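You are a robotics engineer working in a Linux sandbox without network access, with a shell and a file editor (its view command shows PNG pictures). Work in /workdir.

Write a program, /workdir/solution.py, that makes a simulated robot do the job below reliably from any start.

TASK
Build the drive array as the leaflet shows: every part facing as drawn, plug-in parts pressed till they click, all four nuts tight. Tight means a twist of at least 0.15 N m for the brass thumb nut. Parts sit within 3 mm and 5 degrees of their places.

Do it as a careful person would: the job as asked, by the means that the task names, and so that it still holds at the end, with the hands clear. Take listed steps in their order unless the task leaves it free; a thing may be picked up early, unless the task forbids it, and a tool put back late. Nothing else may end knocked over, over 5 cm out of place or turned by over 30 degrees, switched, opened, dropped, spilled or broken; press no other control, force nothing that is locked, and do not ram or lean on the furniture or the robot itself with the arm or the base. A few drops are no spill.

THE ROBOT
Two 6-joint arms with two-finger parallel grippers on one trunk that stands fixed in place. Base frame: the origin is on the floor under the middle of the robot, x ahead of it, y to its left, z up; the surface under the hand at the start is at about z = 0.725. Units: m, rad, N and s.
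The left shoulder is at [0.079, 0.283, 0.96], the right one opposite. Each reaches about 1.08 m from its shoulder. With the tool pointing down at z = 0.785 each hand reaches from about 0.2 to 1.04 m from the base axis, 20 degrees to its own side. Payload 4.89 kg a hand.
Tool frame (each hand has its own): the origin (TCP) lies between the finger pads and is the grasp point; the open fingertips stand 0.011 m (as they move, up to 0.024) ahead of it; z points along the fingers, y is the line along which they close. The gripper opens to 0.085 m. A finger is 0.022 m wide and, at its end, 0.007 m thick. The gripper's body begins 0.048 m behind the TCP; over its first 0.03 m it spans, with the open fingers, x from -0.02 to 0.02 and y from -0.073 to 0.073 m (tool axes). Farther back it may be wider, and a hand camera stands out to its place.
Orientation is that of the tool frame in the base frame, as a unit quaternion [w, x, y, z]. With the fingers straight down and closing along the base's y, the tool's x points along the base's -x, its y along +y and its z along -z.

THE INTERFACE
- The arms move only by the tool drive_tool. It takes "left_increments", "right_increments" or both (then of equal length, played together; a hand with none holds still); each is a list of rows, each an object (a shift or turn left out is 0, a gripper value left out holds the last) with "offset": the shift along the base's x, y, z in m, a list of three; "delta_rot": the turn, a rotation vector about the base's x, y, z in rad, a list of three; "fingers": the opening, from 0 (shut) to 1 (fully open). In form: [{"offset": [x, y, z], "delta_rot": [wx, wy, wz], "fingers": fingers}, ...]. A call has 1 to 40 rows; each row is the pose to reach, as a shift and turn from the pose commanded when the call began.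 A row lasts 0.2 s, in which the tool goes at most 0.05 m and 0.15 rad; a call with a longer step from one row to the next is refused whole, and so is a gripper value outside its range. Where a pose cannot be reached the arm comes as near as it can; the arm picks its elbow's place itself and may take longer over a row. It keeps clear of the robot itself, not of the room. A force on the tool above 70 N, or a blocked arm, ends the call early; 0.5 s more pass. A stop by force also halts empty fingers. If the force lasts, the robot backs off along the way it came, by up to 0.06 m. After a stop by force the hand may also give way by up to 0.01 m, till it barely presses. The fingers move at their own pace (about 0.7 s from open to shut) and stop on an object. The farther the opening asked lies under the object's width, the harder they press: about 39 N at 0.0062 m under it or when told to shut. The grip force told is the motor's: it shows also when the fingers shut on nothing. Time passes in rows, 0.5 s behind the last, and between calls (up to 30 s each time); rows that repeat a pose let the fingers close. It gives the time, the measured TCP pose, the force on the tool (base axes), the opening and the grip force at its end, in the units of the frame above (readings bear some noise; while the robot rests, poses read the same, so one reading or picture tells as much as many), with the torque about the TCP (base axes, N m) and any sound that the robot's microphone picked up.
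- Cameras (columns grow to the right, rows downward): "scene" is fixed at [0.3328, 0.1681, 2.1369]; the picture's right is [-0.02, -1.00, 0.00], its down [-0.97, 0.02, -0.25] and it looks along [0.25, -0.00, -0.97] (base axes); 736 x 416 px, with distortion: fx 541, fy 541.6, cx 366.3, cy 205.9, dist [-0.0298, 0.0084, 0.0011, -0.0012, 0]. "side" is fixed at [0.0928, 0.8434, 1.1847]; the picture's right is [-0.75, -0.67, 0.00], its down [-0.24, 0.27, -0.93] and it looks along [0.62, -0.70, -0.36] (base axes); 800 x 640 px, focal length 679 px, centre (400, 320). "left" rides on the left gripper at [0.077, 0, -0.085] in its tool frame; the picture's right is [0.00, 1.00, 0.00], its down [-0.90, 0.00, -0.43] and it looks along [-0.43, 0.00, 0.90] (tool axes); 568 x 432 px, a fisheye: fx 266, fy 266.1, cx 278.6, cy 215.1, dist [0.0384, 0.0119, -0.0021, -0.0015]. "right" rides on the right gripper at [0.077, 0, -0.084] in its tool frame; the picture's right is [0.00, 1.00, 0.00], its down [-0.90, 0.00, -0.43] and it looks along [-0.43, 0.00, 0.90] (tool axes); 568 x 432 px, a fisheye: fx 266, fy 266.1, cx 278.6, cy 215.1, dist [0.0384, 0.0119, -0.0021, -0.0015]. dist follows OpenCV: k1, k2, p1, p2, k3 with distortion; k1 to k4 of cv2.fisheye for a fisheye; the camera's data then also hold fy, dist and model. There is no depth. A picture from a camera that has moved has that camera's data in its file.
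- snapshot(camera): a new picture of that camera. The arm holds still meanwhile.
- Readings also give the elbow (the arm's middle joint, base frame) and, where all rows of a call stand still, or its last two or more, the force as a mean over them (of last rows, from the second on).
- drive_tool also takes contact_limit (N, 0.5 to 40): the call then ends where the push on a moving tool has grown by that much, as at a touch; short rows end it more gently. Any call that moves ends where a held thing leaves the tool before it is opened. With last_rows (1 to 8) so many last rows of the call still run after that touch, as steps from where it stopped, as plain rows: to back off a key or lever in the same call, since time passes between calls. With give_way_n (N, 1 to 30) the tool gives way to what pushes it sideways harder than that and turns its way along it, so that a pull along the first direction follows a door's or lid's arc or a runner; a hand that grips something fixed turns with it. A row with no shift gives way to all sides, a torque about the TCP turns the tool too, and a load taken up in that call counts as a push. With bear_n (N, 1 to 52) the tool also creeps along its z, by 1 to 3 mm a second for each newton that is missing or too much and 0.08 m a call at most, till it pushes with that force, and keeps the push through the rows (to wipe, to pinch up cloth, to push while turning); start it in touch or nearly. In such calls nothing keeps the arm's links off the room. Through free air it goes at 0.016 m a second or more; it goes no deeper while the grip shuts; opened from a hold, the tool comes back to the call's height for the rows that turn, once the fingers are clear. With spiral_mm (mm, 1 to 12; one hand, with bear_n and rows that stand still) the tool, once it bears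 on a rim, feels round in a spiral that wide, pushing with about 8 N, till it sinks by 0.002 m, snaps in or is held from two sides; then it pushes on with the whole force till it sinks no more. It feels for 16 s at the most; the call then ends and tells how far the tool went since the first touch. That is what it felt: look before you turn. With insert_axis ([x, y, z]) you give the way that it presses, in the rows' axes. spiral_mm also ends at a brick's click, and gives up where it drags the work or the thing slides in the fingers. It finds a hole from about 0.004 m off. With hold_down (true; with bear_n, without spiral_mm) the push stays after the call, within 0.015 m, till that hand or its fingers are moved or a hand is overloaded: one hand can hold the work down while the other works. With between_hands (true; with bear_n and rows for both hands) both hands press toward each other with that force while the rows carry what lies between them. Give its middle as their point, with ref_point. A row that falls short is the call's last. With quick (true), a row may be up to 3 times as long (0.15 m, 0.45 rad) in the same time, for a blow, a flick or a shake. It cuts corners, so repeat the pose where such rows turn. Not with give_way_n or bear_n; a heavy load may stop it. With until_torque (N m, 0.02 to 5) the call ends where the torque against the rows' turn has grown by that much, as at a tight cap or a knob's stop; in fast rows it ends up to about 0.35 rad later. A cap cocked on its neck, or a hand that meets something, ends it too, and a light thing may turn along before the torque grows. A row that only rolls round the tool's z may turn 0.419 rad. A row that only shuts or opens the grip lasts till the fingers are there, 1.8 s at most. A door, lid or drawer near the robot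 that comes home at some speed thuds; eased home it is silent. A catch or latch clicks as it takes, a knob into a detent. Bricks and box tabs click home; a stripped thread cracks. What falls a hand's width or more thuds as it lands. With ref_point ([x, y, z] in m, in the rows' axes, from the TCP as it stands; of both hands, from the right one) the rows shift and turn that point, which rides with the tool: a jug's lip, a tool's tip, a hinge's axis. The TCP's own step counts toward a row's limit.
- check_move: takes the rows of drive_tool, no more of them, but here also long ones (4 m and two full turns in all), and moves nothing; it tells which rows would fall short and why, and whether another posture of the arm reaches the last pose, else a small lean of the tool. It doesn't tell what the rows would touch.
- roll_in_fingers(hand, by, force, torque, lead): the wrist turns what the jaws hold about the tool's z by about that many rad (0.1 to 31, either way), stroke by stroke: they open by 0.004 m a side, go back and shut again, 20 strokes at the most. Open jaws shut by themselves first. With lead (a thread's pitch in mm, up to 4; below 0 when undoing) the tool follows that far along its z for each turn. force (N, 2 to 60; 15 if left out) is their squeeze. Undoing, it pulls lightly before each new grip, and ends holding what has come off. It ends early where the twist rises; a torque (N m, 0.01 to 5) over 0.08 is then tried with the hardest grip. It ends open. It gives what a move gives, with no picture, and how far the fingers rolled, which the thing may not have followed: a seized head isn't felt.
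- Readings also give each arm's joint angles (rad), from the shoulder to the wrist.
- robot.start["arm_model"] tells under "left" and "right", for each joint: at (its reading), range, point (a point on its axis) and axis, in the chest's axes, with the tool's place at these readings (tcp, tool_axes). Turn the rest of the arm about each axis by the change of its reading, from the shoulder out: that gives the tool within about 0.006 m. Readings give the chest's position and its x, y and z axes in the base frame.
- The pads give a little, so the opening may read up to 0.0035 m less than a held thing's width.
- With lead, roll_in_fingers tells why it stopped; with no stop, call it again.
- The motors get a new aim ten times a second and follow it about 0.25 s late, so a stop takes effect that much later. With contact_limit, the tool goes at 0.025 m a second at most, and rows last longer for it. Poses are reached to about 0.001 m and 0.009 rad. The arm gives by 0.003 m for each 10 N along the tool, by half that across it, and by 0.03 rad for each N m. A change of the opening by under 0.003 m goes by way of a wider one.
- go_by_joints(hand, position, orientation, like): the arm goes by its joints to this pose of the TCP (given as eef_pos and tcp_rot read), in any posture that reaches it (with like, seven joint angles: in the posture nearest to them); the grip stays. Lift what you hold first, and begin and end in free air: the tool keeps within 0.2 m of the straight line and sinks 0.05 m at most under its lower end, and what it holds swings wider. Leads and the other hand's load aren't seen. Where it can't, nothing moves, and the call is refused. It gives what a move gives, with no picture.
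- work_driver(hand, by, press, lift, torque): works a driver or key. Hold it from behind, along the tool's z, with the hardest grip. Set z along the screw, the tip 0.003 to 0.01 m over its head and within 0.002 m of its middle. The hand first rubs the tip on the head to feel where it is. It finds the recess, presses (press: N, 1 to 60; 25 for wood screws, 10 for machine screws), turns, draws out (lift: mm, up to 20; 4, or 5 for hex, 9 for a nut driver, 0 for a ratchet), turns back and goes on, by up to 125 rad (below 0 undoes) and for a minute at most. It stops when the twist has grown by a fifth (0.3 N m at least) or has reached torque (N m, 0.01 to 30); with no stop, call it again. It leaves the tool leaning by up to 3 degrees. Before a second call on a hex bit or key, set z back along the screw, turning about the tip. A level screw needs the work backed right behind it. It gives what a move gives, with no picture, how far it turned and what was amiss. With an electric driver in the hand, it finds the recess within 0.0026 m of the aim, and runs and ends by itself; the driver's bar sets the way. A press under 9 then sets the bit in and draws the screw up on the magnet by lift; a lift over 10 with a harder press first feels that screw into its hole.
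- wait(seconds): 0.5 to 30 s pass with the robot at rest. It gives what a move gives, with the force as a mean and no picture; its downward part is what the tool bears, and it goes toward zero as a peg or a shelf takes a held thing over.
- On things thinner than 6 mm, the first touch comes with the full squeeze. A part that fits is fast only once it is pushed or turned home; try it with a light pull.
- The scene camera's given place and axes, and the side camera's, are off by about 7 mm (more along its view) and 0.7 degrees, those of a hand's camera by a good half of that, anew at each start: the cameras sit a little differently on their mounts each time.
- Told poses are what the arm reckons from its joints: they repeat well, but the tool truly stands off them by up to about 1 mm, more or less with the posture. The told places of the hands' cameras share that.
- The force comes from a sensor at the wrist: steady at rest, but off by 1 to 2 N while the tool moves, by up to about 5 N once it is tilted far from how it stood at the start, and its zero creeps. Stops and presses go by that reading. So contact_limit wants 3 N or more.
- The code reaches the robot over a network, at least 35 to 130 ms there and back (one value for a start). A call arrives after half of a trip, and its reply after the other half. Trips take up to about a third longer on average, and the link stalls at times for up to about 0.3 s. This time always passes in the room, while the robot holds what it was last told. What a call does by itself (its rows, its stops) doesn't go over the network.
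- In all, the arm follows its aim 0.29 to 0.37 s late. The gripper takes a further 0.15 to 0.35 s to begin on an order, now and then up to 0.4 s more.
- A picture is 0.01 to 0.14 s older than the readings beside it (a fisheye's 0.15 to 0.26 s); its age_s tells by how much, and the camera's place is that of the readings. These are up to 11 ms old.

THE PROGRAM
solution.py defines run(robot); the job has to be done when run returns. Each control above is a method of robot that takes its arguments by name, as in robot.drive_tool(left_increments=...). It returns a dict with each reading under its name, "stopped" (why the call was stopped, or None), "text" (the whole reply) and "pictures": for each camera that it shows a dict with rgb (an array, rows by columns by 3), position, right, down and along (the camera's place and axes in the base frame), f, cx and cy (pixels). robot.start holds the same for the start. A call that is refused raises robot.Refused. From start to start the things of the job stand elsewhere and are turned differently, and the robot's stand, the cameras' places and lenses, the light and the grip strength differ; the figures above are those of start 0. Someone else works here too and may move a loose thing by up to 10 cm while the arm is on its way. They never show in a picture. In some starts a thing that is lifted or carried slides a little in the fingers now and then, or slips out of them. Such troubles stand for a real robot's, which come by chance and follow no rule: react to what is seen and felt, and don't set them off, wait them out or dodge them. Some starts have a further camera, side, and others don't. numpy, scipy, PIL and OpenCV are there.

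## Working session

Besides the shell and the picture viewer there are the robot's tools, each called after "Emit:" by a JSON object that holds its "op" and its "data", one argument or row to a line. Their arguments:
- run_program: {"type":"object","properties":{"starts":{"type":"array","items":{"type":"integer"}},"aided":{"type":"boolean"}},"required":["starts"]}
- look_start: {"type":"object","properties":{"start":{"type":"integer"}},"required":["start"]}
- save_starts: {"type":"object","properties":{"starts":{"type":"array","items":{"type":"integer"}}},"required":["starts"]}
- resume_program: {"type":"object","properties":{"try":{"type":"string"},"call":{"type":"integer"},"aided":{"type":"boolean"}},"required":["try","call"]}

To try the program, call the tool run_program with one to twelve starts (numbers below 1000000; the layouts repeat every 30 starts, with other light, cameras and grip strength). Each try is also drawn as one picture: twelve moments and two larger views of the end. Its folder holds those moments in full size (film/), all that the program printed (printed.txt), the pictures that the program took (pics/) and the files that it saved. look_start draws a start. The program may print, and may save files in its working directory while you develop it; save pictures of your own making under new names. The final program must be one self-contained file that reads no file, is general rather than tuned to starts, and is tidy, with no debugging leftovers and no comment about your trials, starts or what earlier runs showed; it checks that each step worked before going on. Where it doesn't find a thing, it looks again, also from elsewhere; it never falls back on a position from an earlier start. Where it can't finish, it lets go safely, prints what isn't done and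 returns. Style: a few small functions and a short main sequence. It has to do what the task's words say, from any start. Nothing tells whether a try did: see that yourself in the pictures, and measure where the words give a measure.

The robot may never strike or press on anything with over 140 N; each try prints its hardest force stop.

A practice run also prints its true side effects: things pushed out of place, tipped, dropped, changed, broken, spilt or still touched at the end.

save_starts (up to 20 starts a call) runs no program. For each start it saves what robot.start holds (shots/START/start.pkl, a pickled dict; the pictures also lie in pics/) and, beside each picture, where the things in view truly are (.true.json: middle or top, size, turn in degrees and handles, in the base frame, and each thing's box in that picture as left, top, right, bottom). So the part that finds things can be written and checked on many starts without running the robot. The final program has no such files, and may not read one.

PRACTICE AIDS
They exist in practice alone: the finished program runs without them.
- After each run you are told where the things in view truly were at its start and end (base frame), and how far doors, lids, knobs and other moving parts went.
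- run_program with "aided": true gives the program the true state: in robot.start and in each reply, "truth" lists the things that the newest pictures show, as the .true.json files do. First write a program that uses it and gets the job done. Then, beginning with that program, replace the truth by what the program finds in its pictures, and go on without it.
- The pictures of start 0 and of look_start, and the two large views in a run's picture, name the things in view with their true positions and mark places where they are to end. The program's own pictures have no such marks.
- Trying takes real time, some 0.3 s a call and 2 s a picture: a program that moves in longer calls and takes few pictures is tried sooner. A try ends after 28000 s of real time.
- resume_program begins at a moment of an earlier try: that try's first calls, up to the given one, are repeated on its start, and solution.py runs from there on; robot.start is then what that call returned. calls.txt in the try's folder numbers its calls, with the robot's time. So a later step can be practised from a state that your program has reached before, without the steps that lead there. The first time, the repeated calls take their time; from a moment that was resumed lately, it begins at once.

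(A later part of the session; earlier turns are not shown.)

Emit:
{"op": "run_program", "data": {
  "starts": [120,121,122,123,124,125,126,132,134,136,139,148],
  "aided": true
}}

```text
start 120: the program ran to its end; ended at 856 s after 377 calls; force stops 0; side effects: none; picture: runs/011_start120/film.png
truly, at the start (base frame, m): cooling fan middle [0.64, -0.174, 0.755], turned -168.0 degrees; cooling fan middle [0.996, -0.143, 0.755], turned 102.0 degrees; dust filter middle [0.9, -0.1, 0.761], turned -90.0 degrees; top plate middle [0.785, 0.382, 0.739], turned -6.0 degrees; backup battery middle [0.62, 0.064, 0.735], turned -170.0 degrees; memory module middle [0.784, -0.059, 0.748], turned -90.0 degrees; memory module middle [0.784, -0.141, 0.748], turned -90.0 degrees; copper heat sink middle [0.673, 0.122, 0.737], turned 135.0 degrees; boot stick middle [0.82, -0.142, 0.753], turned -90.0 degrees; controller card middle [0.818, -0.062, 0.76], turned -90.0 degrees; array drive middle [0.695, -0.02, 0.783], turned -92.0 degrees; array drive middle [0.694, -0.048, 0.783], turned -92.0 degrees; array drive middle [0.693, -0.076, 0.783], turned -92.0 degrees; array drive middle [0.692, -0.104, 0.783], turned -92.0 degrees; brass thumb nut middle [0.612, 0.26, 0.732], turned 173.0 degrees; brass thumb nut middle [0.618, 0.301, 0.732], turned -83.0 degrees
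truly, at the end (base frame, m): cooling fan middle [0.845, 0.225, 0.779], turned -90.0 degrees; cooling fan middle [0.996, -0.143, 0.755], turned 102.0 degrees; dust filter middle [0.729, 0.198, 0.777], turned -90.0 degrees; top plate middle [0.796, 0.158, 0.875], turned -90.0 degrees; backup battery middle [0.859, 0.093, 0.759], turned -90.0 degrees; memory module middle [0.769, 0.095, 0.766], turned -90.0 degrees; memory module middle [0.79, 0.095, 0.767], turned -90.0 degrees; copper heat sink middle [0.823, 0.093, 0.763], turned 91.0 degrees; boot stick middle [0.726, 0.096, 0.771], turned -91.0 degrees; controller card middle [0.745, 0.095, 0.779], turned -90.0 degrees; array drive middle [0.783, 0.241, 0.803], turned -90.0 degrees; array drive middle [0.783, 0.213, 0.803], turned -90.0 degrees; array drive middle [0.783, 0.185, 0.803], turned -90.0 degrees; array drive middle [0.783, 0.157, 0.803], turned -90.0 degrees; brass thumb nut middle [0.866, 0.053, 0.877], turned 8.0 degrees; brass thumb nut middle [0.724, 0.053, 0.877], turned -140.0 degrees
cpu 207.322631296

start 121: the program ran to its end; ended at 905 s after 393 calls; force stops 0; side effects: none; picture: runs/011_start121/film.png
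truly, at the start (base frame, m): cooling fan middle [0.675, -0.27, 0.755], turned -158.0 degrees; cooling fan middle [0.831, -0.271, 0.755], turned 24.0 degrees; dust filter middle [0.902, -0.124, 0.761], turned -90.0 degrees; top plate middle [0.814, 0.454, 0.739], turned 9.0 degrees; backup battery middle [0.672, 0.189, 0.735], turned 10.0 degrees; memory module middle [0.787, -0.083, 0.748], turned -90.0 degrees; memory module middle [0.786, -0.164, 0.748], turned -90.0 degrees; copper heat sink middle [0.622, 0.13, 0.737], turned -21.0 degrees; boot stick middle [0.822, -0.166, 0.753], turned -90.0 degrees; controller card middle [0.82, -0.086, 0.76], turned -90.0 degrees; array drive middle [0.638, -0.115, 0.783], turned -72.0 degrees; array drive middle [0.646, -0.142, 0.783], turned -72.0 degrees; array drive middle [0.655, -0.168, 0.783], turned -72.0 degrees; array drive middle [0.663, -0.195, 0.783], turned -72.0 degrees; brass thumb nut middle [0.677, 0.246, 0.732], turned 61.0 degrees; brass thumb nut middle [0.655, 0.408, 0.732], turned -13.0 degrees
truly, at the end (base frame, m): cooling fan middle [0.849, 0.199, 0.779], turned -95.0 degrees; cooling fan middle [0.842, 0.13, 0.779], turned -96.0 degrees; dust filter middle [0.731, 0.182, 0.777], turned -95.0 degrees; top plate middle [0.793, 0.138, 0.875], turned -96.0 degrees; backup battery middle [0.85, 0.066, 0.759], turned -96.0 degrees; memory module middle [0.782, 0.074, 0.767], turned -96.0 degrees; memory module middle [0.761, 0.076, 0.766], turned -96.0 degrees; copper heat sink middle [0.814, 0.069, 0.763], turned 84.0 degrees; boot stick middle [0.718, 0.082, 0.771], turned -96.0 degrees; controller card middle [0.737, 0.077, 0.785], turned -95.0 degrees; array drive middle [0.789, 0.22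, 0.803], turned -96.0 degrees; array drive middle [0.786, 0.193, 0.803], turned -96.0 degrees; array drive middle [0.783, 0.165, 0.803], turned -96.0 degrees; array drive middle [0.781, 0.137, 0.803], turned -96.0 degrees; brass thumb nut middle [0.732, 0.25, 0.877], turned 34.0 degrees; brass thumb nut middle [0.712, 0.039, 0.877], turned -88.0 degrees
cpu 178.327055144

start 122: the program ran to its end; ended at 886 s after 407 calls; force stops 0; side effects: none; picture: runs/011_start122/film.png
truly, at the start (base frame, m): cooling fan middle [0.722, -0.236, 0.747], turned -95.0 degrees; cooling fan middle [1.007, -0.213, 0.755], turned -97.0 degrees; dust filter middle [0.894, -0.217, 0.761], turned -90.0 degrees; top plate middle [0.818, 0.327, 0.739], turned -3.0 degrees; backup battery middle [0.688, -0.061, 0.735], turned 33.0 degrees; memory module middle [0.777, -0.176, 0.748], turned -90.0 degrees; memory module middle [0.778, -0.258, 0.748], turned -90.0 degrees; copper heat sink middle [0.607, 0.2, 0.737], turned 155.0 degrees; boot stick middle [0.814, -0.259, 0.753], turned -90.0 degrees; controller card middle [0.811, -0.179, 0.76], turned -90.0 degrees; array drive middle [0.646, -0.138, 0.783], turned -83.0 degrees; array drive middle [0.649, -0.166, 0.783], turned -83.0 degrees; array drive middle [0.653, -0.194, 0.783], turned -83.0 degrees; array drive middle [0.656, -0.221, 0.783], turned -83.0 degrees; brass thumb nut middle [0.643, 0.122, 0.732], turned 19.0 degrees; brass thumb nut middle [0.702, 0.154, 0.732], turned 36.0 degrees
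truly, at the end (base frame, m): cooling fan middle [0.722, -0.236, 0.747], turned -94.0 degrees; cooling fan middle [0.852, 0.108, 0.779], turned -88.0 degrees; dust filter middle [0.737, 0.078, 0.777], turned -89.0 degrees; top plate middle [0.803, 0.041, 0.875], turned -89.0 degrees; backup battery middle [0.869, -0.024, 0.759], turned -89.0 degrees; memory module middle [0.801, -0.023, 0.766], turned -88.0 degrees; memory module middle [0.779, -0.024, 0.766], turned -88.0 degrees; copper heat sink middle [0.833, -0.025, 0.763], turned -89.0 degrees; boot stick middle [0.736, -0.025, 0.77], turned -89.0 degrees; controller card middle [0.755, -0.025, 0.779], turned -88.0 degrees; array drive middle [0.79, 0.122, 0.803], turned -88.0 degrees; array drive middle [0.79, 0.094, 0.803], turned -89.0 degrees; array drive middle [0.791, 0.066, 0.803], turned -89.0 degrees; array drive middle [0.792, 0.039, 0.803], turned -89.0 degrees; brass thumb nut middle [0.735, -0.067, 0.877], turned -67.0 degrees; brass thumb nut middle [0.73, 0.145, 0.877], turned 31.0 degrees
cpu 189.736679559

start 123: the program ran to its end; ended at 950 s after 421 calls; force stops 0; side effects: none; picture: runs/011_start123/film.png
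truly, at the start (base frame, m): cooling fan middle [0.875, -0.003, 0.755], turned 7.0 degrees; cooling fan middle [0.951, -0.136, 0.755], turned -104.0 degrees; dust filter middle [0.9, -0.1, 0.761], turned -90.0 degrees; top plate middle [0.758, 0.458, 0.739], turned -92.0 degrees; backup battery middle [0.671, 0.233, 0.735], turned 50.0 degrees; memory module middle [0.784, -0.059, 0.748], turned -90.0 degrees; memory module middle [0.784, -0.141, 0.748], turned -90.0 degrees; copper heat sink middle [0.625, 0.127, 0.737], turned 170.0 degrees; boot stick middle [0.82, -0.142, 0.753], turned -90.0 degrees; controller card middle [0.818, -0.062, 0.76], turned -90.0 degrees; array drive middle [0.694, -0.1, 0.783], turned -107.0 degrees; array drive middle [0.686, -0.127, 0.783], turned -107.0 degrees; array drive middle [0.677, -0.154, 0.783], turned -107.0 degrees; array drive middle [0.669, -0.181, 0.783], turned -107.0 degrees; brass thumb nut middle [0.702, 0.291, 0.732], turned 123.0 degrees; brass thumb nut middle [0.695, 0.129, 0.732], turned -41.0 degrees
truly, at the end (base frame, m): cooling fan middle [0.844, 0.156, 0.779], turned -90.0 degrees; cooling fan middle [0.843, 0.225, 0.779], turned -90.0 degrees; dust filter middle [0.727, 0.196, 0.777], turned -89.0 degrees; top plate middle [0.794, 0.159, 0.875], turned 91.0 degrees; backup battery middle [0.858, 0.093, 0.759], turned -89.0 degrees; memory module middle [0.79, 0.094, 0.766], turned -89.0 degrees; memory module middle [0.768, 0.094, 0.766], turned -89.0 degrees; copper heat sink middle [0.822, 0.093, 0.763], turned -89.0 degrees; boot stick middle [0.725, 0.094, 0.769], turned -90.0 degrees; controller card middle [0.744, 0.093, 0.779], turned -90.0 degrees; array drive middle [0.781, 0.24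, 0.803], turned -89.0 degrees; array drive middle [0.781, 0.212, 0.803], turned -89.0 degrees; array drive middle [0.781, 0.184, 0.803], turned -89.0 degrees; array drive middle [0.782, 0.156, 0.803], turned -89.0 degrees; brass thumb nut middle [0.866, 0.053, 0.877], turned 143.0 degrees; brass thumb nut middle [0.722, 0.264, 0.877], turned 43.0 degrees
cpu 191.541363373

start 124: the program ran to its end; ended at 860 s after 366 calls; force stops 0; side effects: none; picture: runs/011_start124/film.png
truly, at the start (base frame, m): cooling fan middle [0.428, -0.797, 0.755], turned 29.0 degrees; cooling fan middle [0.503, -0.886, 0.755], turned -126.0 degrees; dust filter middle [0.601, -0.742, 0.761], turned -135.0 degrees; top plate middle [0.902, -0.301, 0.739], turned -151.0 degrees; backup battery middle [0.558, -0.47, 0.735], turned 9.0 degrees; memory module middle [0.548, -0.631, 0.748], turned -135.0 degrees; memory module middle [0.49, -0.689, 0.748], turned -135.0 degrees; copper heat sink middle [0.595, -0.363, 0.737], turned 21.0 degrees; boot stick middle [0.515, -0.716, 0.753], turned -135.0 degrees; controller card middle [0.57, -0.657, 0.76], turned -135.0 degrees; array drive middle [0.464, -0.542, 0.783], turned -116.0 degrees; array drive middle [0.452, -0.567, 0.783], turned -116.0 degrees; array drive middle [0.44, -0.592, 0.783], turned -116.0 degrees; array drive middle [0.427, -0.617, 0.783], turned -116.0 degrees; brass thumb nut middle [0.714, -0.264, 0.732], turned -50.0 degrees; brass thumb nut middle [0.789, -0.196, 0.732], turned -17.0 degrees
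truly, at the end (base frame, m): cooling fan middle [0.749, -0.543, 0.779], turned -135.0 degrees; cooling fan middle [0.799, -0.494, 0.779], turned -135.0 degrees; dust filter middle [0.697, -0.431, 0.777], turned -135.0 degrees; top plate middle [0.716, -0.505, 0.875], turned -135.0 degrees; backup battery middle [0.715, -0.597, 0.759], turned -135.0 degrees; memory module middle [0.668, -0.547, 0.766], turned -135.0 degrees; memory module middle [0.653, -0.532, 0.766], turned -135.0 degrees; copper heat sink middle [0.689, -0.571, 0.763], turned -135.0 degrees; boot stick middle [0.623, -0.5, 0.771], turned -135.0 degrees; controller card middle [0.635, -0.515, 0.779], turned -135.0 degrees; array drive middle [0.766, -0.439, 0.803], turned -135.0 degrees; array drive middle [0.747, -0.459, 0.803], turned -135.0 degrees; array drive middle [0.727, -0.478, 0.803], turned -136.0 degrees; array drive middle [0.707, -0.498, 0.803], turned -135.0 degrees; brass thumb nut middle [0.591, -0.529, 0.877], turned -172.0 degrees; brass thumb nut middle [0.842, -0.481, 0.877], turned -50.0 degrees
cpu 153.663963476

start 125: the program ran to its end; ended at 1107 s after 477 calls; force stops 0; side effects: arr nut is still touched; picture: runs/011_start125/film.png
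truly, at the start (base frame, m): cooling fan middle [0.919, -0.272, 0.755], turned -7.0 degrees; cooling fan middle [1.04, -0.272, 0.755], turned 94.0 degrees; dust filter middle [0.993, -0.143, 0.761], turned -96.0 degrees; top plate middle [0.977, 0.453, 0.739], turned 15.0 degrees; backup battery middle [0.785, 0.036, 0.735], turned -19.0 degrees; memory module middle [0.881, -0.091, 0.748], turned -96.0 degrees; memory module middle [0.873, -0.173, 0.748], turned -96.0 degrees; copper heat sink middle [0.927, 0.29, 0.737], turned 161.0 degrees; boot stick middle [0.909, -0.177, 0.753], turned -96.0 degrees; controller card middle [0.914, -0.097, 0.76], turned -96.0 degrees; array drive middle [0.734, -0.114, 0.783], turned -79.0 degrees; array drive middle [0.739, -0.141, 0.783], turned -79.0 degrees; array drive middle [0.744, -0.169, 0.783], turned -79.0 degrees; array drive middle [0.749, -0.196, 0.783], turned -79.0 degrees; brass thumb nut middle [0.793, 0.283, 0.732], turned 73.0 degrees; brass thumb nut middle [0.762, 0.166, 0.732], turned 176.0 degrees
truly, at the end (base frame, m): cooling fan middle [0.835, 0.147, 0.779], turned -90.0 degrees; cooling fan middle [1.04, -0.272, 0.755], turned 94.0 degrees; dust filter middle [0.719, 0.119, 0.777], turned -90.0 degrees; top plate middle [0.786, 0.079, 0.884], turned -90.0 degrees; backup battery middle [0.849, 0.015, 0.759], turned -90.0 degrees; memory module middle [0.78, 0.017, 0.767], turned -90.0 degrees; memory module middle [0.759, 0.017, 0.766], turned -90.0 degrees; copper heat sink middle [0.813, 0.015, 0.763], turned -90.0 degrees; boot stick middle [0.716, 0.017, 0.769], turned -89.0 degrees; controller card middle [0.734, 0.016, 0.779], turned -90.0 degrees; array drive middle [0.772, 0.163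, 0.803], turned -89.0 degrees; array drive middle [0.779, 0.136, 0.816], turned -85.0 degrees; array drive middle [0.773, 0.107, 0.803], turned -90.0 degrees; array drive middle [0.773, 0.079, 0.803], turned -90.0 degrees; brass thumb nut middle [0.854, 0.173, 0.887], turned -112.0 degrees; brass thumb nut middle [0.714, -0.025, 0.877], turned 81.0 degrees
cpu 234.41189041899997

start 126: the program ran to its end; ended at 987 s after 446 calls; force stops 0; side effects: none; picture: runs/011_start126/film.png
truly, at the start (base frame, m): cooling fan middle [0.921, -0.271, 0.755], turned 92.0 degrees; cooling fan middle [0.721, -0.287, 0.755], turned -174.0 degrees; dust filter middle [0.95, -0.132, 0.761], turned -92.0 degrees; top plate middle [0.867, 0.34, 0.739], turned -6.0 degrees; backup battery middle [0.699, 0.026, 0.735], turned -3.0 degrees; memory module middle [0.836, -0.087, 0.748], turned -92.0 degrees; memory module middle [0.833, -0.169, 0.748], turned -92.0 degrees; copper heat sink middle [0.688, 0.339, 0.737], turned -129.0 degrees; boot stick middle [0.869, -0.171, 0.753], turned -92.0 degrees; controller card middle [0.869, -0.091, 0.76], turned -92.0 degrees; array drive middle [0.739, -0.056, 0.783], turned -89.0 degrees; array drive middle [0.74, -0.084, 0.783], turned -89.0 degrees; array drive middle [0.74, -0.112, 0.783], turned -89.0 degrees; array drive middle [0.74, -0.14, 0.783], turned -89.0 degrees; brass thumb nut middle [0.834, 0.481, 0.732], turned -112.0 degrees; brass thumb nut middle [0.761, 0.502, 0.732], turned 60.0 degrees
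truly, at the end (base frame, m): cooling fan middle [0.824, 0.167, 0.779], turned -89.0 degrees; cooling fan middle [0.825, 0.098, 0.779], turned -89.0 degrees; dust filter middle [0.709, 0.138, 0.777], turned -90.0 degrees; top plate middle [0.775, 0.101, 0.875], turned -89.0 degrees; backup battery middle [0.839, 0.035, 0.759], turned -89.0 degrees; memory module middle [0.749, 0.036, 0.766], turned -90.0 degrees; memory module middle [0.77, 0.037, 0.766], turned -89.0 degrees; copper heat sink middle [0.803, 0.035, 0.763], turned 91.0 degrees; boot stick middle [0.706, 0.036, 0.77], turned -89.0 degrees; controller card middle [0.725, 0.035, 0.779], turned -90.0 degrees; array drive middle [0.762, 0.182, 0.803], turned -89.0 degrees; array drive middle [0.762, 0.154, 0.803], turned -90.0 degrees; array drive middle [0.762, 0.126, 0.803], turned -90.0 degrees; array drive middle [0.763, 0.098, 0.803], turned -89.0 degrees; brass thumb nut middle [0.845, 0.207, 0.877], turned -131.0 degrees; brass thumb nut middle [0.705, -0.006, 0.877], turned -72.0 degrees
cpu 187.821688773

start 132: the program ran to its end; ended at 1033 s after 435 calls; force stops 0; side effects: none; picture: runs/011_start132/film.png
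truly, at the start (base frame, m): cooling fan middle [0.866, -0.112, 0.763], turned -102.0 degrees; cooling fan middle [0.734, -0.006, 0.755], turned 176.0 degrees; dust filter middle [0.895, -0.158, 0.761], turned -102.0 degrees; top plate middle [0.806, 0.472, 0.739], turned 74.0 degrees; backup battery middle [0.622, 0.016, 0.735], turned -11.0 degrees; memory module middle [0.79, -0.093, 0.748], turned -102.0 degrees; memory module middle [0.773, -0.173, 0.748], turned -102.0 degrees; copper heat sink middle [0.669, 0.143, 0.737], turned 56.0 degrees; boot stick middle [0.808, -0.182, 0.753], turned -102.0 degrees; controller card middle [0.823, -0.103, 0.76], turned -102.0 degrees; array drive middle [0.651, -0.092, 0.783], turned -72.0 degrees; array drive middle [0.66, -0.119, 0.783], turned -72.0 degrees; array drive middle [0.668, -0.146, 0.783], turned -72.0 degrees; array drive middle [0.677, -0.172, 0.783], turned -72.0 degrees; brass thumb nut middle [0.653, 0.521, 0.732], turned 164.0 degrees; brass thumb nut middle [0.628, 0.417, 0.732], turned -176.0 degrees
truly, at the end (base frame, m): cooling fan middle [0.866, -0.112, 0.763], turned -102.0 degrees; cooling fan middle [0.844, 0.224, 0.779], turned -90.0 degrees; dust filter middle [0.728, 0.196, 0.777], turned -90.0 degrees; top plate middle [0.794, 0.158, 0.875], turned -90.0 degrees; backup battery middle [0.858, 0.092, 0.759], turned -90.0 degrees; memory module middle [0.79, 0.094, 0.767], turned -90.0 degrees; memory module middle [0.769, 0.095, 0.767], turned -90.0 degrees; copper heat sink middle [0.822, 0.092, 0.763], turned -90.0 degrees; boot stick middle [0.726, 0.094, 0.77], turned -90.0 degrees; controller card middle [0.744, 0.094, 0.778], turned -89.0 degrees; array drive middle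 [0.782, 0.24, 0.803], turned -90.0 degrees; array drive middle [0.782, 0.212, 0.803], turned -90.0 degrees; array drive middle [0.782, 0.184, 0.803], turned -89.0 degrees; array drive middle [0.782, 0.156, 0.803], turned -90.0 degrees; brass thumb nut middle [0.865, 0.264, 0.877], turned 156.0 degrees; brass thumb nut middle [0.723, 0.052, 0.877], turned 117.0 degrees
cpu 278.95652386200004

start 134: the program ran to its end; ended at 1023 s after 452 calls; force stops 0; side effects: arr nut is still touched; picture: runs/011_start134/film.png
truly, at the start (base frame, m): cooling fan middle [0.974, -0.192, 0.755], turned -8.0 degrees; cooling fan middle [0.743, -0.114, 0.755], turned 86.0 degrees; dust filter middle [0.9, -0.1, 0.761], turned -90.0 degrees; top plate middle [0.825, 0.395, 0.739], turned 0.0 degrees; backup battery middle [0.669, 0.017, 0.735], turned 2.0 degrees; memory module middle [0.784, -0.059, 0.748], turned -90.0 degrees; memory module middle [0.784, -0.141, 0.748], turned -90.0 degrees; copper heat sink middle [0.65, 0.338, 0.737], turned 167.0 degrees; boot stick middle [0.82, -0.142, 0.753], turned -90.0 degrees; controller card middle [0.818, -0.062, 0.76], turned -90.0 degrees; array drive middle [0.644, -0.083, 0.783], turned -82.0 degrees; array drive middle [0.648, -0.111, 0.783], turned -82.0 degrees; array drive middle [0.651, -0.139, 0.783], turned -82.0 degrees; array drive middle [0.655, -0.166, 0.783], turned -82.0 degrees; brass thumb nut middle [0.695, 0.153, 0.732], turned 81.0 degrees; brass thumb nut middle [0.921, 0.226, 0.732], turned 103.0 degrees
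truly, at the end (base frame, m): cooling fan middle [0.824, 0.157, 0.779], turned -90.0 degrees; cooling fan middle [0.824, 0.226, 0.779], turned -90.0 degrees; dust filter middle [0.708, 0.197, 0.777], turned -89.0 degrees; top plate middle [0.825, 0.395, 0.739], turned 0.0 degrees; backup battery middle [0.838, 0.094, 0.759], turned -90.0 degrees; memory module middle [0.784, -0.059, 0.748], turned -90.0 degrees; memory module middle [0.748, 0.096, 0.766], turned -90.0 degrees; copper heat sink middle [0.802, 0.094, 0.763], turned -90.0 degrees; boot stick middle [0.705, 0.095, 0.77], turned -90.0 degrees; controller card middle [0.724, 0.095, 0.779], turned -90.0 degrees; array drive middle [0.762, 0.242, 0.803], turned -90.0 degrees; array drive middle [0.762, 0.214, 0.803], turned -90.0 degrees; array drive middle [0.762, 0.186, 0.803], turned -89.0 degrees; array drive middle [0.762, 0.158, 0.803], turned -89.0 degrees; brass thumb nut middle [0.671, 0.558, 0.923], turned 26.0 degrees; brass thumb nut middle [0.573, -0.207, 0.732], turned 21.0 degrees
cpu 208.880929633

start 136: the program ran to its end; ended at 947 s after 431 calls; force stops 0; side effects: none; picture: runs/011_start136/film.png
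truly, at the start (base frame, m): cooling fan middle [1.076, -0.231, 0.755], turned -26.0 degrees; cooling fan middle [0.712, -0.275, 0.755], turned 160.0 degrees; dust filter middle [0.952, -0.229, 0.761], turned -96.0 degrees; top plate middle [0.806, 0.282, 0.739], turned -8.0 degrees; backup battery middle [0.647, 0.191, 0.735], turned 88.0 degrees; memory module middle [0.842, -0.175, 0.748], turned -96.0 degrees; memory module middle [0.833, -0.257, 0.748], turned -96.0 degrees; copper heat sink middle [0.725, 0.137, 0.737], turned 55.0 degrees; boot stick middle [0.868, -0.262, 0.753], turned -96.0 degrees; controller card middle [0.875, -0.182, 0.76], turned -96.0 degrees; array drive middle [0.686, -0.099, 0.783], turned -87.0 degrees; array drive middle [0.688, -0.127, 0.783], turned -87.0 degrees; array drive middle [0.689, -0.155, 0.783], turned -87.0 degrees; array drive middle [0.69, -0.183, 0.783], turned -87.0 degrees; brass thumb nut middle [0.65, 0.33, 0.732], turned 43.0 degrees; brass thumb nut middle [0.814, 0.457, 0.732], turned 62.0 degrees
truly, at the end (base frame, m): cooling fan middle [0.863, 0.008, 0.779], turned -89.0 degrees; cooling fan middle [0.863, 0.077, 0.779], turned -89.0 degrees; dust filter middle [0.747, 0.047, 0.777], turned -89.0 degrees; top plate middle [0.813, 0.01, 0.875], turned -89.0 degrees; backup battery middle [0.879, -0.055, 0.759], turned -89.0 degrees; memory module middle [0.81, -0.054, 0.767], turned -89.0 degrees; memory module middle [0.789, -0.054, 0.767], turned -89.0 degrees; copper heat sink middle [0.665, -0.351, 0.737], turned -90.0 degrees; boot stick middle [0.745, -0.055, 0.77], turned -89.0 degrees; controller card middle [0.764, -0.055, 0.779], turned -89.0 degrees; array drive middle [0.8, 0.092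, 0.803], turned -89.0 degrees; array drive middle [0.801, 0.064, 0.803], turned -89.0 degrees; array drive middle [0.801, 0.036, 0.803], turned -89.0 degrees; array drive middle [0.802, 0.008, 0.803], turned -89.0 degrees; brass thumb nut middle [0.883, 0.117, 0.877], turned 8.0 degrees; brass thumb nut middle [0.744, -0.097, 0.877], turned -126.0 degrees
cpu 248.201843373

start 139: the program ran to its end; ended at 993 s after 443 calls; force stops 0; side effects: none; picture: runs/011_start139/film.png
truly, at the start (base frame, m): cooling fan middle [0.877, -0.326, 0.755], turned -21.0 degrees; cooling fan middle [0.684, -0.063, 0.755], turned 35.0 degrees; dust filter middle [0.954, -0.169, 0.761], turned -84.0 degrees; top plate middle [0.845, 0.303, 0.739], turned -1.0 degrees; backup battery middle [0.772, -0.131, 0.735], turned -81.0 degrees; memory module middle [0.834, -0.14, 0.748], turned -84.0 degrees; memory module middle [0.842, -0.221, 0.748], turned -84.0 degrees; copper heat sink middle [0.716, 0.042, 0.737], turned -21.0 degrees; boot stick middle [0.878, -0.219, 0.753], turned -84.0 degrees; controller card middle [0.868, -0.139, 0.76], turned -84.0 degrees; array drive middle [0.738, -0.205, 0.783], turned -86.0 degrees; array drive middle [0.74, -0.233, 0.783], turned -86.0 degrees; array drive middle [0.742, -0.261, 0.783], turned -86.0 degrees; array drive middle [0.744, -0.289, 0.783], turned -86.0 degrees; brass thumb nut middle [0.652, 0.21, 0.732], turned -5.0 degrees; brass thumb nut middle [0.714, 0.148, 0.732], turned 22.0 degrees
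truly, at the end (base frame, m): cooling fan middle [0.844, 0.047, 0.779], turned -90.0 degrees; cooling fan middle [0.844, 0.115, 0.779], turned -90.0 degrees; dust filter middle [0.728, 0.088, 0.777], turned -91.0 degrees; top plate middle [0.794, 0.049, 0.875], turned -90.0 degrees; backup battery middle [0.858, -0.017, 0.759], turned -90.0 degrees; memory module middle [0.789, -0.014, 0.766], turned -90.0 degrees; memory module middle [0.768, -0.014, 0.766], turned -91.0 degrees; copper heat sink middle [0.822, -0.016, 0.763], turned 90.0 degrees; boot stick middle [0.725, -0.014, 0.77], turned -90.0 degrees; controller card middle [0.743, -0.015, 0.781], turned -90.0 degrees; array drive middle [0.782, 0.132, 0.803], turned -90.0 degrees; array drive middle [0.782, 0.104, 0.803], turned -90.0 degrees; array drive middle [0.782, 0.076, 0.803], turned -90.0 degrees; array drive middle [0.782, 0.048, 0.803], turned -90.0 degrees; brass thumb nut middle [0.723, -0.056, 0.877], turned -16.0 degrees; brass thumb nut middle [0.723, 0.156, 0.877], turned -26.0 degrees
cpu 176.103455273

start 148: the program ran to its end; ended at 1054 s after 487 calls; force stops 0; side effects: none; picture: runs/011_start148/film.png
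truly, at the start (base frame, m): cooling fan middle [0.929, -0.224, 0.763], turned -10.0 degrees; cooling fan middle [1.084, -0.207, 0.755], turned 94.0 degrees; dust filter middle [0.989, -0.141, 0.761], turned -87.0 degrees; top plate middle [0.925, 0.345, 0.739], turned 0.0 degrees; backup battery middle [0.717, 0.224, 0.735], turned 128.0 degrees; memory module middle [0.871, -0.107, 0.748], turned -87.0 degrees; memory module middle [0.876, -0.189, 0.748], turned -87.0 degrees; copper heat sink middle [0.788, 0.217, 0.737], turned -144.0 degrees; boot stick middle [0.912, -0.187, 0.753], turned -87.0 degrees; controller card middle [0.905, -0.108, 0.76], turned -87.0 degrees; array drive middle [0.735, -0.081, 0.783], turned -89.0 degrees; array drive middle [0.735, -0.109, 0.783], turned -89.0 degrees; array drive middle [0.736, -0.137, 0.783], turned -89.0 degrees; array drive middle [0.736, -0.165, 0.783], turned -89.0 degrees; brass thumb nut middle [0.861, 0.465, 0.732], turned 45.0 degrees; brass thumb nut middle [0.768, 0.49, 0.732], turned -178.0 degrees
truly, at the end (base frame, m): cooling fan middle [0.833, 0.147, 0.779], turned -89.0 degrees; cooling fan middle [0.834, 0.078, 0.779], turned -89.0 degrees; dust filter middle [0.718, 0.117, 0.777], turned -89.0 degrees; top plate middle [0.785, 0.081, 0.875], turned -89.0 degrees; backup battery middle [0.849, 0.015, 0.759], turned -89.0 degrees; memory module middle [0.78, 0.016, 0.767], turned -89.0 degrees; memory module middle [0.759, 0.017, 0.767], turned -89.0 degrees; copper heat sink middle [0.813, 0.015, 0.763], turned 91.0 degrees; boot stick middle [0.716, 0.016, 0.77], turned -89.0 degrees; controller card middle [0.734, 0.015, 0.779], turned -89.0 degrees; array drive middle [0.771, 0.134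, 0.803], turned -89.0 degrees; array drive middle [0.771, 0.162, 0.803], turned -89.0 degrees; array drive middle [0.772, 0.106, 0.803], turned -89.0 degrees; array drive middle [0.772, 0.078, 0.803], turned -89.0 degrees; brass thumb nut middle [0.854, 0.187, 0.877], turned 8.0 degrees; brass thumb nut middle [0.715, -0.026, 0.877], turned 83.0 degrees
cpu 188.419941835
```

```bash
cd /workdir; python lg.py 011 | sed -e 's/ s-\?[0-9]* s/ ss/g' | cut -c1-1500
```

```text
011_start120:  <slide base> | batL t6 s-0* | memL t11 ss-0* | memL t11 ss4 s-3* | heaL t2 s-0* | booL0.2 t6 s1* | conL0.2 t13 ss1 s-0* S[2.6 0.5 1. ] | fanL t24 s-0 !190(fan cannot be brought to its seat) !191(fan cannot be brought to its seat) !192(fan cannot be brought to its seat) | dusR t0 | driL H[ 1.3 -2.4 -0.9]T0 t0* | driL t1 s0* | driL t35 s0* | driL t1 s-0* | topL t6 s-1 S[ 2.6 -0.5  0. ] | nutL t6 | nutL t8 s3 S[ 1.5 -3.6  6. ] | nutL t6 S[ 1.  -1.6  6. ] <relay nut> | nutL t8 s5
011_start121:  <slide base> | batL t7 s0* | memL t9 ss2 s-2* | memL0.2 t10 ss3 s-2* | heaL t0* | booR t6 s-1* | conR0.2 t12 ss2 ss-19 S[2.2 0.4 6. ] | fanL0.2 t24 s-0 | fanR0.4 t1 | dusR t0 | driL t0* | driL t0* | driL t0* | driL t-0* | topL t0 | nutL t6 | nutL t6 S[1.  0.2 6. ] | nutL t6 <relay nut> | nutL t6 S[-0.2 -0.4  6. ]
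011_start122:  <slide base> | batR !64(battery needs another grip) <relay battery> | batR H[ 1.2  0.1 -3.3]T1 t10 s2* | memR H[-1.   0.6 -2.4]T0 t12 ss2* | memR t10 ss4 s-0* | heaR t-0* | booR t8 s3* | conR0.2 t12 ss1* <relay fan> | fanL t7 s-1 !226(fan cannot be brought to its seat) !227(fan cannot be brought to its seat) !228(fan cannot be brought to its seat) | dusR t0 | driR0.2 t-0* | driR t1 s0* | driR t0* | driR t0* | topL t-0 | nutL t6 | nutL t6 S[0.6 0.5 6. ] | nutR t6 <relay nut> | nutR t6 S[-0.9 -0.2  6. ]
011_start123:  <slide base> | batL t6 s0* | memL t9 ss4 ss-1* | memL t10 ss3 s-0* | heaL t3 s-0* | booL0.2 t5 s-0* | conL0.2 t13 ss2 s0* S[ 2.  -1.4  1. ] | fanR0.6 t25 s-1 | fanL0.4 t23 s0 | dusR t0 | driL t0* | driL t0* | driL t0* | driL t-0* | topL t-0 | nutL !332(nut had been moved) | nutL t6 | nutL t9 s5 <relay nut> | nutL H[0.2 0.3 0.2]T2 t6 S[ 0.6 -0.5  6. ] <relay nut> | nutL t6 S[-0.6 -0.5  6. ]
011_start124:  | batR t5 s-0* | memR t9 ss3 s-1* | memR t10 ss4 ss-14* | heaR t4 s-0* | booR t5 s1* | conR0.2 t14 ss2 ss-18* S[2.7 0.8 1. ] | fanR t25 s1 | fanR t9 s1 | dusR t0 | driR t0* | driR t-0* | driR t0* | driR t0* | topR t-0 | nutR t6 S[-0.4  0.   6. ] | nutR t6 S[0.5 0.9 6. ] | nutR t9 s6 <relay nut> | nutR t6
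011_start125:  <slide base> <clear battery> <clear nut> <clear nut> <relay battery> | batR t6 s0* | memR H[-1.2 -0.2  0.1]T2 t10 ss1* | memR t10 ss3 s-0* | heaL t-0* | booR t10 ss-0* <slide tray> | conR0.2 t14 ss3 ss-2* | fanR0.4 t18 s-0 !250(fan cannot be brought to its seat) !251(fan cannot be brought to its seat) !252(fan cannot be brought to its seat) | dusR0.4 !255(dust filter needs another grip) <slide tray> <slide tray> | dusR0.4 t0 | driR0.2 t0* | driR t38 ss29 ss24 S[-2.4  6.8 13. ] | driR t0* | driR t0* | topL !371(top plate needs another grip) | topL0.2 t13 s8 S[ 0.4 -0.   9. ] | nutL t12 s4 S[ 6.3 -1.6 16. ] | nutL t6 S[-0.9 -0.9  6. ] <relay nut> | nutR !475(base is not found)
011_start126:  <slide base> <clear battery> <clear nut> | batR t6 s-0* | memR H[0.5 0.8 0.5]T2 t10 ss-0* | memR t10 ss-0* | heaL t-0* | booR t5 s1* | conR0.2 t14 ss2 s1* | fanR0.4 t27 s1 | fanR0.2 t2 s1 | dusR0.4 t0 | driR0.2 t3 s-0* | driR0.2 t0* | driR t0* | driR t0* | topL t0 | nutL t6 S[-0.3 -0.3  6. ] | nutL !365(nut had been moved) | nutL t8 s6 S[ 0.6 -2.3  6. ] | nutL t9 s6 <relay nut> !414(nut had been moved) <relay nut> | nutL t6
011_start132:  <slide base> <clear nut> <relay battery> | batL t5 s0* | memL t10 ss0* | memL0.2 t9 ss2 s1* | heaL t-0* | booR t6 s0* | conR0.2 t14 ss2 s0* | fanL t25 s2 | fanL0.6 !222(fan needs another grip) | fanR0.4 !239(fan had been moved) | fanR0.4 !256(fan had been moved) | dusR t0 | driL t19 s0* | driL t0* | driL t0* | driL t0* | topL t-0 | nutL t6 S[-1.6  1.   6. ] | nutL t6 S[ 0.3 -0.7  6. ] | nutL t6 <relay nut> | nutL t6
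011_start134:  <slide base> <clear nut> <clear nut> <clear nut> <clear nut> | batL H[ 0.3  0.3 -2. ]T3 H[-0.2 -0.2 -1.1]T3 t3 s1* | memL !130(left arm was stopped: stopped in row 1 (left hand): held thing left to) | memL t11 ss4 ss-1* | heaL t-0* | booL0.2 t6 s1* | conL0.2 t13 ss0* | fanL t25 s2 <relay fan> | fanL t1 | dusR t0 | driL t0* | driL t28 s0* | driL t0* | driL t0* | topL !371(left arm was stopped: stopped in row 2 (left hand): held thing left to) | nutL !388(left arm was stopped: stopped in row 8 (left hand): held thing left to) | nutL t6 | nutL !450(base is not found)
011_start136:  <slide base> <clear heat> | batR t6 s-0* | memR t9 ss1* | memR t10 ss4 s0* | heaR !130(heat sink needs another grip) | heaR !133(heat sink needs another grip) | heaR !136(heat sink needs another grip) | booR t6 s1* | conR0.2 t14 ss0* | fanR0.4 t24 s1 S[-2.5  0.9  0. ] <relay fan> !204(fan needs another grip) <relay fan> | fanR t1 | dusR t-0 | driR t-0* | driR t-0* | driR t0* | driR t0* | topL t-0 | nutL t6 S[-0.1  0.1  6. ] | nutL t6 S[-0.1 -1.6  6. ] | nutR t6 <relay nut> | nutR t6
011_start139:  <slide base> <clear heat> <clear fan> <clear nut> | batL t6 s0* | memR t9 ss4 s-0* | memR t10 ss-0* | heaR t1 s-0* | booR t6 s1* | conR0.2 t15 ss5 ss2 S[ 2.1 -0.8  2. ] | fanL t1 | fanR t25 s1 <slide tray> !261(fingers missed tray) | dusR0.4 t23 s0 | driR0.2 t0* | driR t-0* | driR t0* | driR t0* | topL t12 s-0 | nutL t6 | nutL t8 s5 S[ 0.2 -2.6  6. ] <relay nut> | nutR t6 | nutL t6 S[-1.2 -1.8  6. ]
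011_start148:  <slide base> <clear heat> <clear battery> <clear nut> !74(nut needs another grip) <slide base> <clear nut> <relay battery> | batL t6 s0* | memR t9 ss-0* | memR H[-0.4  0.2 -0.2]T2 t10 ss2 s1* | heaR t3 s-1* | booR t6 s1* | conR0.2 t15 ss5 s0* | fanR0.4 t13 s0 <relay fan> !255(fan needs another grip) <relay fan> | fanR0.2 t2 <slide tray> <clear nut> | dusR0.4 t-0 | driR0.2 t0* | driR t35 s-0* | driR t1 s-0* | driR t0* | topL t0 | nutL t6 S[ 0.1 -0.9  6. ] | nutL t6 S[ 0.7 -1.3  6. ] | nutR t6 | nutL t6
```

```bash
cd /workdir && f=runs/011_start134/notes.txt; grep -n "left to" $f | cut -c1-50; grep -B7 -A4 "Trouble.*left to" $f | cut -c1-330; grep -h -o "shut.*open [0-9.]* grip [0-9.]*" runs/011_start134/notes.txt | sed 's/.*open//' | tr '\n' ';'; for d in runs/011*; do echo -n "$d "; grep -h "shut" $d/notes.txt | sed 's/.*grip //' | cut -d' ' -f1 | tr '\n' ' ' | cut -c1-90; echo; done | grep .
```

```text
54:#118 !! drive_tool the left tool went since the
55:#118   spiral rel [-0.6 0.3 0.9][ 0.1 -1.4 1.4]
76:#153 !! drive_tool the left tool went since the
77:#153   spiral rel [ 0.3 -1.3 4.2][ 0.2 -0.5 0.4
78:#154 !! drive_tool the left tool went since the
79:#154   spiral rel [0.1 1.1 3.6][ 0.1 -0.2 -0.5]
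80:#155 !! drive_tool the left tool went since the
81:#155   spiral rel [ 0.1 -0.1 1.4][-0.1 -0.9 1.6
82:#156 !! drive_tool the left tool went since the
83:#156   spiral rel [ 0.2 0.4 -0.8][-0. -0.2 1.3]
106:#189 !! drive_tool the left tool went since th
107:#189   spiral rel [-0.1 -0.1 0.7][-0.4 -0.7 -0
119:#206 !! drive_tool the left tool went since th
120:#206   spiral rel [ 0.7 -0.6 1.8][ 0.2 -0.6 0.
121:#207 !! drive_tool the left tool went since th
122:#207   spiral rel [0.5 0.2 0.4][0.2 0.1 0.1] F
134:#230 !! drive_tool the left tool went since th
135:#230   spiral rel [-1.5 -0.3 1.7][0.4 0.1 1.1]
185:#324 !! drive_tool the left tool went since th
186:#324   spiral rel [-0.  0.9 0.4][ 0.2 -0.1 -0.
 22.0 grip 28.5; 22.0 grip 28.1; 20.3 grip 28.3; 8.1 grip 27.9; 21.2 grip 27.5; 18.0 grip 27.7; 4.3 grip 24.8; 4.3 grip 24.2; 40.0 grip 27.3; 8.1 grip 27.5; 1.7 grip 21.1; 15.1 grip 27.6; 15.1 grip 27.7; 14.8 grip 27.8; 6.1 grip 26.5; 9.6 grip 27.7; 9.6 grip 27.9; 9.6 grip 28.5; 9.6 grip 28.2; 13.9 grip 27.5; 20.3 grip 27.7; 22.0 grip 27.4; 22.0 grip 27.9;runs/011_start120 24.7 25.0 22.0 24.5 24.5 24.3 18.6 25.6 23.4 25.0 24.9 24.8 25.2 24.8 24.8 25.3 25.1 24.8 
runs/011_start121 22.2 21.6 18.6 18.1 21.8 21.5 15.2 21.7 22.3 20.6 21.7 21.5 21.9 21.6 21.3 21.7 22.1 21.9 
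runs/011_start122 32.7 33.4 33.3 29.5 29.5 32.6 32.5 26.8 33.1 33.0 31.6 32.8 32.8 33.4 32.3 32.4 32.8 33.3 
runs/011_start123 30.2 30.0 26.9 26.6 30.3 30.0 23.2 29.5 29.9 28.6 30.1 30.4 30.4 30.3 30.0 29.6 30.2 30.0 
runs/011_start124 21.2 18.1 17.5 20.3 21.2 14.5 20.5 21.5 19.3 20.8 21.2 20.6 20.6 20.2 20.8 20.4 20.6 20.8 
runs/011_start125 26.9 26.8 26.7 27.4 26.3 27.1 23.9 23.9 26.4 27.3 26.4 19.7 27.1 27.4 26.6 25.8 26.6 26.5 
runs/011_start126 39.1 39.1 38.7 38.3 35.4 35.5 38.6 38.1 32.2 38.8 38.6 37.9 39.0 39.5 39.1 39.2 39.2 39.3 
runs/011_start132 38.4 38.7 38.5 38.8 35.2 35.8 38.0 38.6 32.2 38.8 36.8 39.3 39.6 38.9 38.6 38.5 39.2 38.5 
runs/011_start134 28.5 28.1 28.3 27.9 27.5 27.7 24.8 24.2 27.3 27.5 21.1 27.6 27.7 27.8 26.5 27.7 27.9 28.5 
runs/011_start136 38.8 39.7 40.1 36.2 36.5 39.8 32.7 39.9 39.9 39.7 38.9 39.6 40.5 40.1 40.2 40.1 40.1 39.9 
runs/011_start139 37.6 37.6 37.8 37.2 38.2 34.5 34.7 37.8 37.8 30.5 38.0 37.5 37.9 36.2 37.8 37.9 38.3 38.0 
runs/011_start148 29.5 30.0 29.8 29.6 30.1 29.5 26.4 26.4 30.1 30.2 22.8 29.7 29.8 29.9 29.6 29.9 28.7 29.4 
```

```bash
cd /workdir && f=runs/011_start134/notes.txt; grep -B5 -A4 "Trouble.*thing left" $f | cut -c1-300 | sed 's/; the commanded.*//'; grep -n "side" runs/011_start134/calls.txt | head -3; sed -n 126,134p runs/011_start134/calls.txt | cut -c1-200
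```

```text
#121 ===== ('memory module', 64, -5.2, 25.5) left tilt 0 width 0.004 0.022 0.022 0.03
#124 locate tray [ 840. -100.3 725. ][-90.1  0.  0. ] 72,83 0.65 by [-0.4 -0.  0. ][-0.1 0.  0. ]
#126 locate tray [ 839.8 -100.2 725. ][-90.1  0.  0. ] 68,80 0.61 by [-0.1 -0.2 0. ][-0. 0. 0.]
#128   shut [784. -59.3 777.8][ 90.   0.3 -179.8] F [ 0.7 -1.7  0.4] open 4.3 grip 24.8 
#130 !! drive_tool stopped in row 1 (left hand): the held thing left the tool
#130 Trouble: the left arm was stopped: stopped in row 1 (left hand): the held thing left the tool
#130   LOST? [785.2 -59. 802. ][ 90.   0.3 -179.8] F [ 1.  -1.3 -0.3] open 0.0 grip 21.8 stopped in row 1 (left hand): the held thing left the tool
#132   LOST? [784.1 -59.3 802.8][ 90.   0.3 -179.8] F [ 0.8 -0.7 -0.9] open 0.0 grip 22.4 
#139    lies true [  0.2  -2.  -24.2] 0 tilt 4
#139 ===== ('memory module', 64, -26.2, 25.5) left tilt 0 width 0.004 0.022 0.022 0.03
--
#363 locate base [774.2 159.6 725. ][-89.7  0.  0. ] 56,61 0.44 by [-0.2 -0.1 0. ][-0.1 0.  0. ]
#365 locate top plate [825.1 394.6 725. ][-0.1 0.  0. ] 92,59 0.71 by [ 0.2 -0.3 0. ][0.1 0. 0. ]
#367 locate top plate [825.1 394.5 725. ][-0. 0. 0.] 82,64 0.66 by [-0. -0.1 0. ][0. 0. 0.]
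#369   shut [825.2 394.6 763.2][179.5 -0.2 179.8] F [1.7 0.2 0.8] open 13.9 grip 27.5 
#371 !! drive_tool stopped in row 2 (left hand): the held thing left the tool
#371 Trouble: the left arm was stopped: stopped in row 2 (left hand): the held thing left the tool
#371   LOST? [825.6 396.3 790.1][179.5 -0.3 179.8] F [ 1.5  0.  -0.3] open 0.0 grip 20.7 stopped in row 2 (left hand): the held thing left the tool
#373   LOST? [825. 394.8 791.6][179.4 -0.2 179.8] F [ 0.7 -0.5 -0.1] open 0.0 grip 20.1 
#380    lies true [ -0.4  -1.5 -26.9] 0 tilt 0
#380 ===== ('nut', -106, 71, 139) left tilt 0 width 0.022 0.039999999999999994 0.039999999999999994 0.09
#382 locate nut [ 614.4 -250.3 725. ][-45.  0.  0.] 100,77 0.88 by [-0.1 -0.2 0. ][0. 0. 0.]
#384 locate nut [ 614.6 -250.  725. ][-45.  0.  0.] 87,69 0.72 by [-0.1 0.4 0. ][0. 0. 0.]
#386   shut [ 614.5 -250.1 753. ][ 45.  -0. 179.7] F [ 0.9 -0.5  0.4] open 20.3 grip 27.7 
#388 !! drive_tool stopped in row 8 (left hand): the held thing left the tool
#388 Trouble: the left arm was stopped: stopped in row 8 (left hand): the held thing left the tool
#388   LOST? [ 633.9 -204.2 929.5][5.750e+01 1.000e-01 1.799e+02] F [ 1.1 -1.4  0.1] open 0.0 grip 22.7 stopped in row 8 (left hand): the held thing left the tool
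#390   LOST? [ 634.9 -203.  928.9][ 57.2  0.2 179.9] F [ 1.2 -0.5  0.1] open 0.0 grip 23.1 
#398    lies true [ -50.2  -34.9 -176.5] 54 tilt 180
#398 ===== ('nut', 106, -71, 139) left tilt 0 width 0.022 0.039999999999999994 0.039999999999999994 0.09
126 299.2 s snapshot
127 302.3 s drive_tool
128 303.6 s drive_tool
129 305.3 s drive_tool
130 306.1 s drive_tool
131 306.2 s snapshot
132 307.8 s wait
133 312.1 s drive_tool
134 312.2 s snapshot
```

```bash
cd /workdir && for s in 120 122 125 132; do grep -E "found (fan|tray)|leaflet|relay fan|locate fan|Trouble.*fan|slide|locate tray.*by \[[^0]*[1-9][0-9]" runs/011_start$s/notes.txt | cut -c1-150 | head -24; echo; done
```

```text
#47 leaflet [ 22.1 189.3 127.5][ 0.  0. 58.2]
#47 found tray [841. -99.1 725. ][-89.9  0.  0. ] 64,83
#47 found fan [ 640.6 -173.4 725.6][-168.2  -0.4  0.5] 97,82
#47 found fan [1055.6 299.8 725. ][65.2 0.6 -0. ] 82,94
#47 slide base [815.7 151. 725. ][-89.9  0.  0. ]  [-0.02  0.01  0.  ]
#175 locate fan [ 640.6 -172.3 725.4][-168.3  -0.2  -0.4] 100,78 0.89 by [-0.2 -1. -0.1][-0.2 0.2 -0.9]
#177 locate fan [ 640.4 -172.4 725.2][-168.5  -0.5  -0.6] 99,94 0.96 by [ 0.2 0.1 -0.2][-0.1 -0.3 -0.2]
#190 Trouble: the fan cannot be brought to its seat
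#191 Trouble: the fan cannot be brought to its seat
#192 Trouble: the fan cannot be brought to its seat

#47 leaflet [ 0. 206.3 127.5][ 0.  0. 58.2]
#47 found tray [ 833.5 -217.9 725. ][-90.  0.  0.] 59,80
#47 found fan [ 746.2 -238.7 734.1][-95.2  0.4 58.9] 79,92
#47 found fan [1013.6 -216.4 721.2][-97.5 -0.3 -0.6] 93,84
#47 slide base [813.9 49.3 725. ][-90.  0.  0.]  [-0.01 -0.01  0.  ]
#185 relay fan [1013.6 -216.4 721.2][-97.5 -0.3 -0.6]  [613.8 -25.6 725. ][45. 0. 0.]
#193 locate fan [1008.5 -214.1 725.6][-96.8  0.2  0.8] 81,84 0.74 by [-1.6 -5.4 4.4][0.7 0.4 1.4]
#195 locate fan [1007.9 -213.7 726.6][-97.1  0.8  0.9] 78,90 0.74 by [-0.4 -0.6 1. ][-0.4 0.6 0.1]
#211 locate fan [612. -25.4 725.2][25.3 0.  0.5] 86,92 0.82 by [-1.1 1.5 0.2][-19.7  0.  0.5]
#213 locate fan [612.1 -25.4 725.3][25.2 -0.  0.3] 93,99 0.93 by [ 0.1 -0.1 0.1][-0.1 -0. -0.2]
#226 Trouble: the fan cannot be brought to its seat
#227 Trouble: the fan cannot be brought to its seat
#228 Trouble: the fan cannot be brought to its seat

#47 leaflet [ 10. 195. 127.5][ 0.  0. 58.2]
#47 found tray [ 932.6 -139.  725. ][-95.6  0.  0. ] 60,78
#47 found fan [ 921. -277.2 719.9][-7.5 0.5 0.3] 95,94
#47 found fan [ 735. -121.  724.7][-2. -1.  1.5] 83,59
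#47 slide base [914.4 99.3 725. ][-90.1  0.  0. ]  [-0.13   -0.0197  0.    ]
#196 slide tray [ 932.9 -138.1 725. ][-95.4  0.  0. ]  [-0.0164 -0.0135  0.    ]
#235 locate fan [ 918.1 -272.7 725.8][-6.9 0. -0.3] 95,85 0.87 by [-3.5 4.2 5.8][ 0.7 -0.5 -0.7]
#237 locate fan [ 918.1 -272.4 725.8][-6.9 -0.1 -0.1] 93,82 0.84 by [0. 0.3 0.1][-0. -0.1 0.2]
#250 Trouble: the fan cannot be brought to its seat
#251 Trouble: the fan cannot be brought to its seat
#252 Trouble: the fan cannot be brought to its seat
#256 slide tray [ 924.8 -153.2 725. ][-94.8  0.  0. ]  [-0.0054 -0.0046  0.    ]
#268 slide tray [ 920.3 -158.8 725. ][-94.9  0.  0. ]  [-0.0046  0.0054  0.    ]

#47 leaflet [ 0.3 205. 127.5][ 0.  0. 58.2]
#47 found tray [ 836.1 -145.4 725. ][-102.5  0.   0. ] 60,71
#47 found fan [733.8 -5. 725.8][175.7 -0.3 -0.7] 78,83
#47 found fan [ 865.2 -113.1 732.8][77.9 0.7 -0.7] 67,52
#47 slide base [814.1 149.6 725. ][-90.  0.  0.]  [-0.02  0.01  0.  ]
#200 locate fan [733.4 -5.8 726.9][175.6 -0.3  0.5] 94,83 0.85 by [0.4 0.8 1. ][-0.1 0.1 1.1]
#202 locate fan [733.3 -5.7 726.8][175.6 -0.4  0.2] 93,87 0.87 by [ 0.1 -0.1 -0. ][ 0. -0.1 -0.2]
#222 locate fan [ 865.2 -111.4 733.6][-1.024e+02 4.000e-01 1.000e-01] 80,59 0.61 by [1.7 0.3 0.8][179.6  1.1 -0.6]
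#222 Trouble: the fan needs another grip
#232 locate fan [ 866.8 -110.7 733.9][-1.029e+02 2.500e+00 1.000e-01] 66,7 0.17 by [-1.  1.4 0.3][-0.5 2.1 0.1]
#239 found fan [ 866.2 -112.8 733.2][-1.023e+02 1.000e-01 2.000e-01] 79,55
#239 Trouble: the fan had been moved
#249 locate fan [ 866.1 -112.1 734.2][-1.027e+02 5.000e-01 -1.000e-01] 49,6 0.12 by [-0.6 -0.2 1. ][-0.3 0.5 -0.3]
#256 found fan [ 865.7 -112.6 733.9][-1.02e+02 -0.00e+00 -1.00e-01] 78,54
#256 Trouble: the fan had been moved
```

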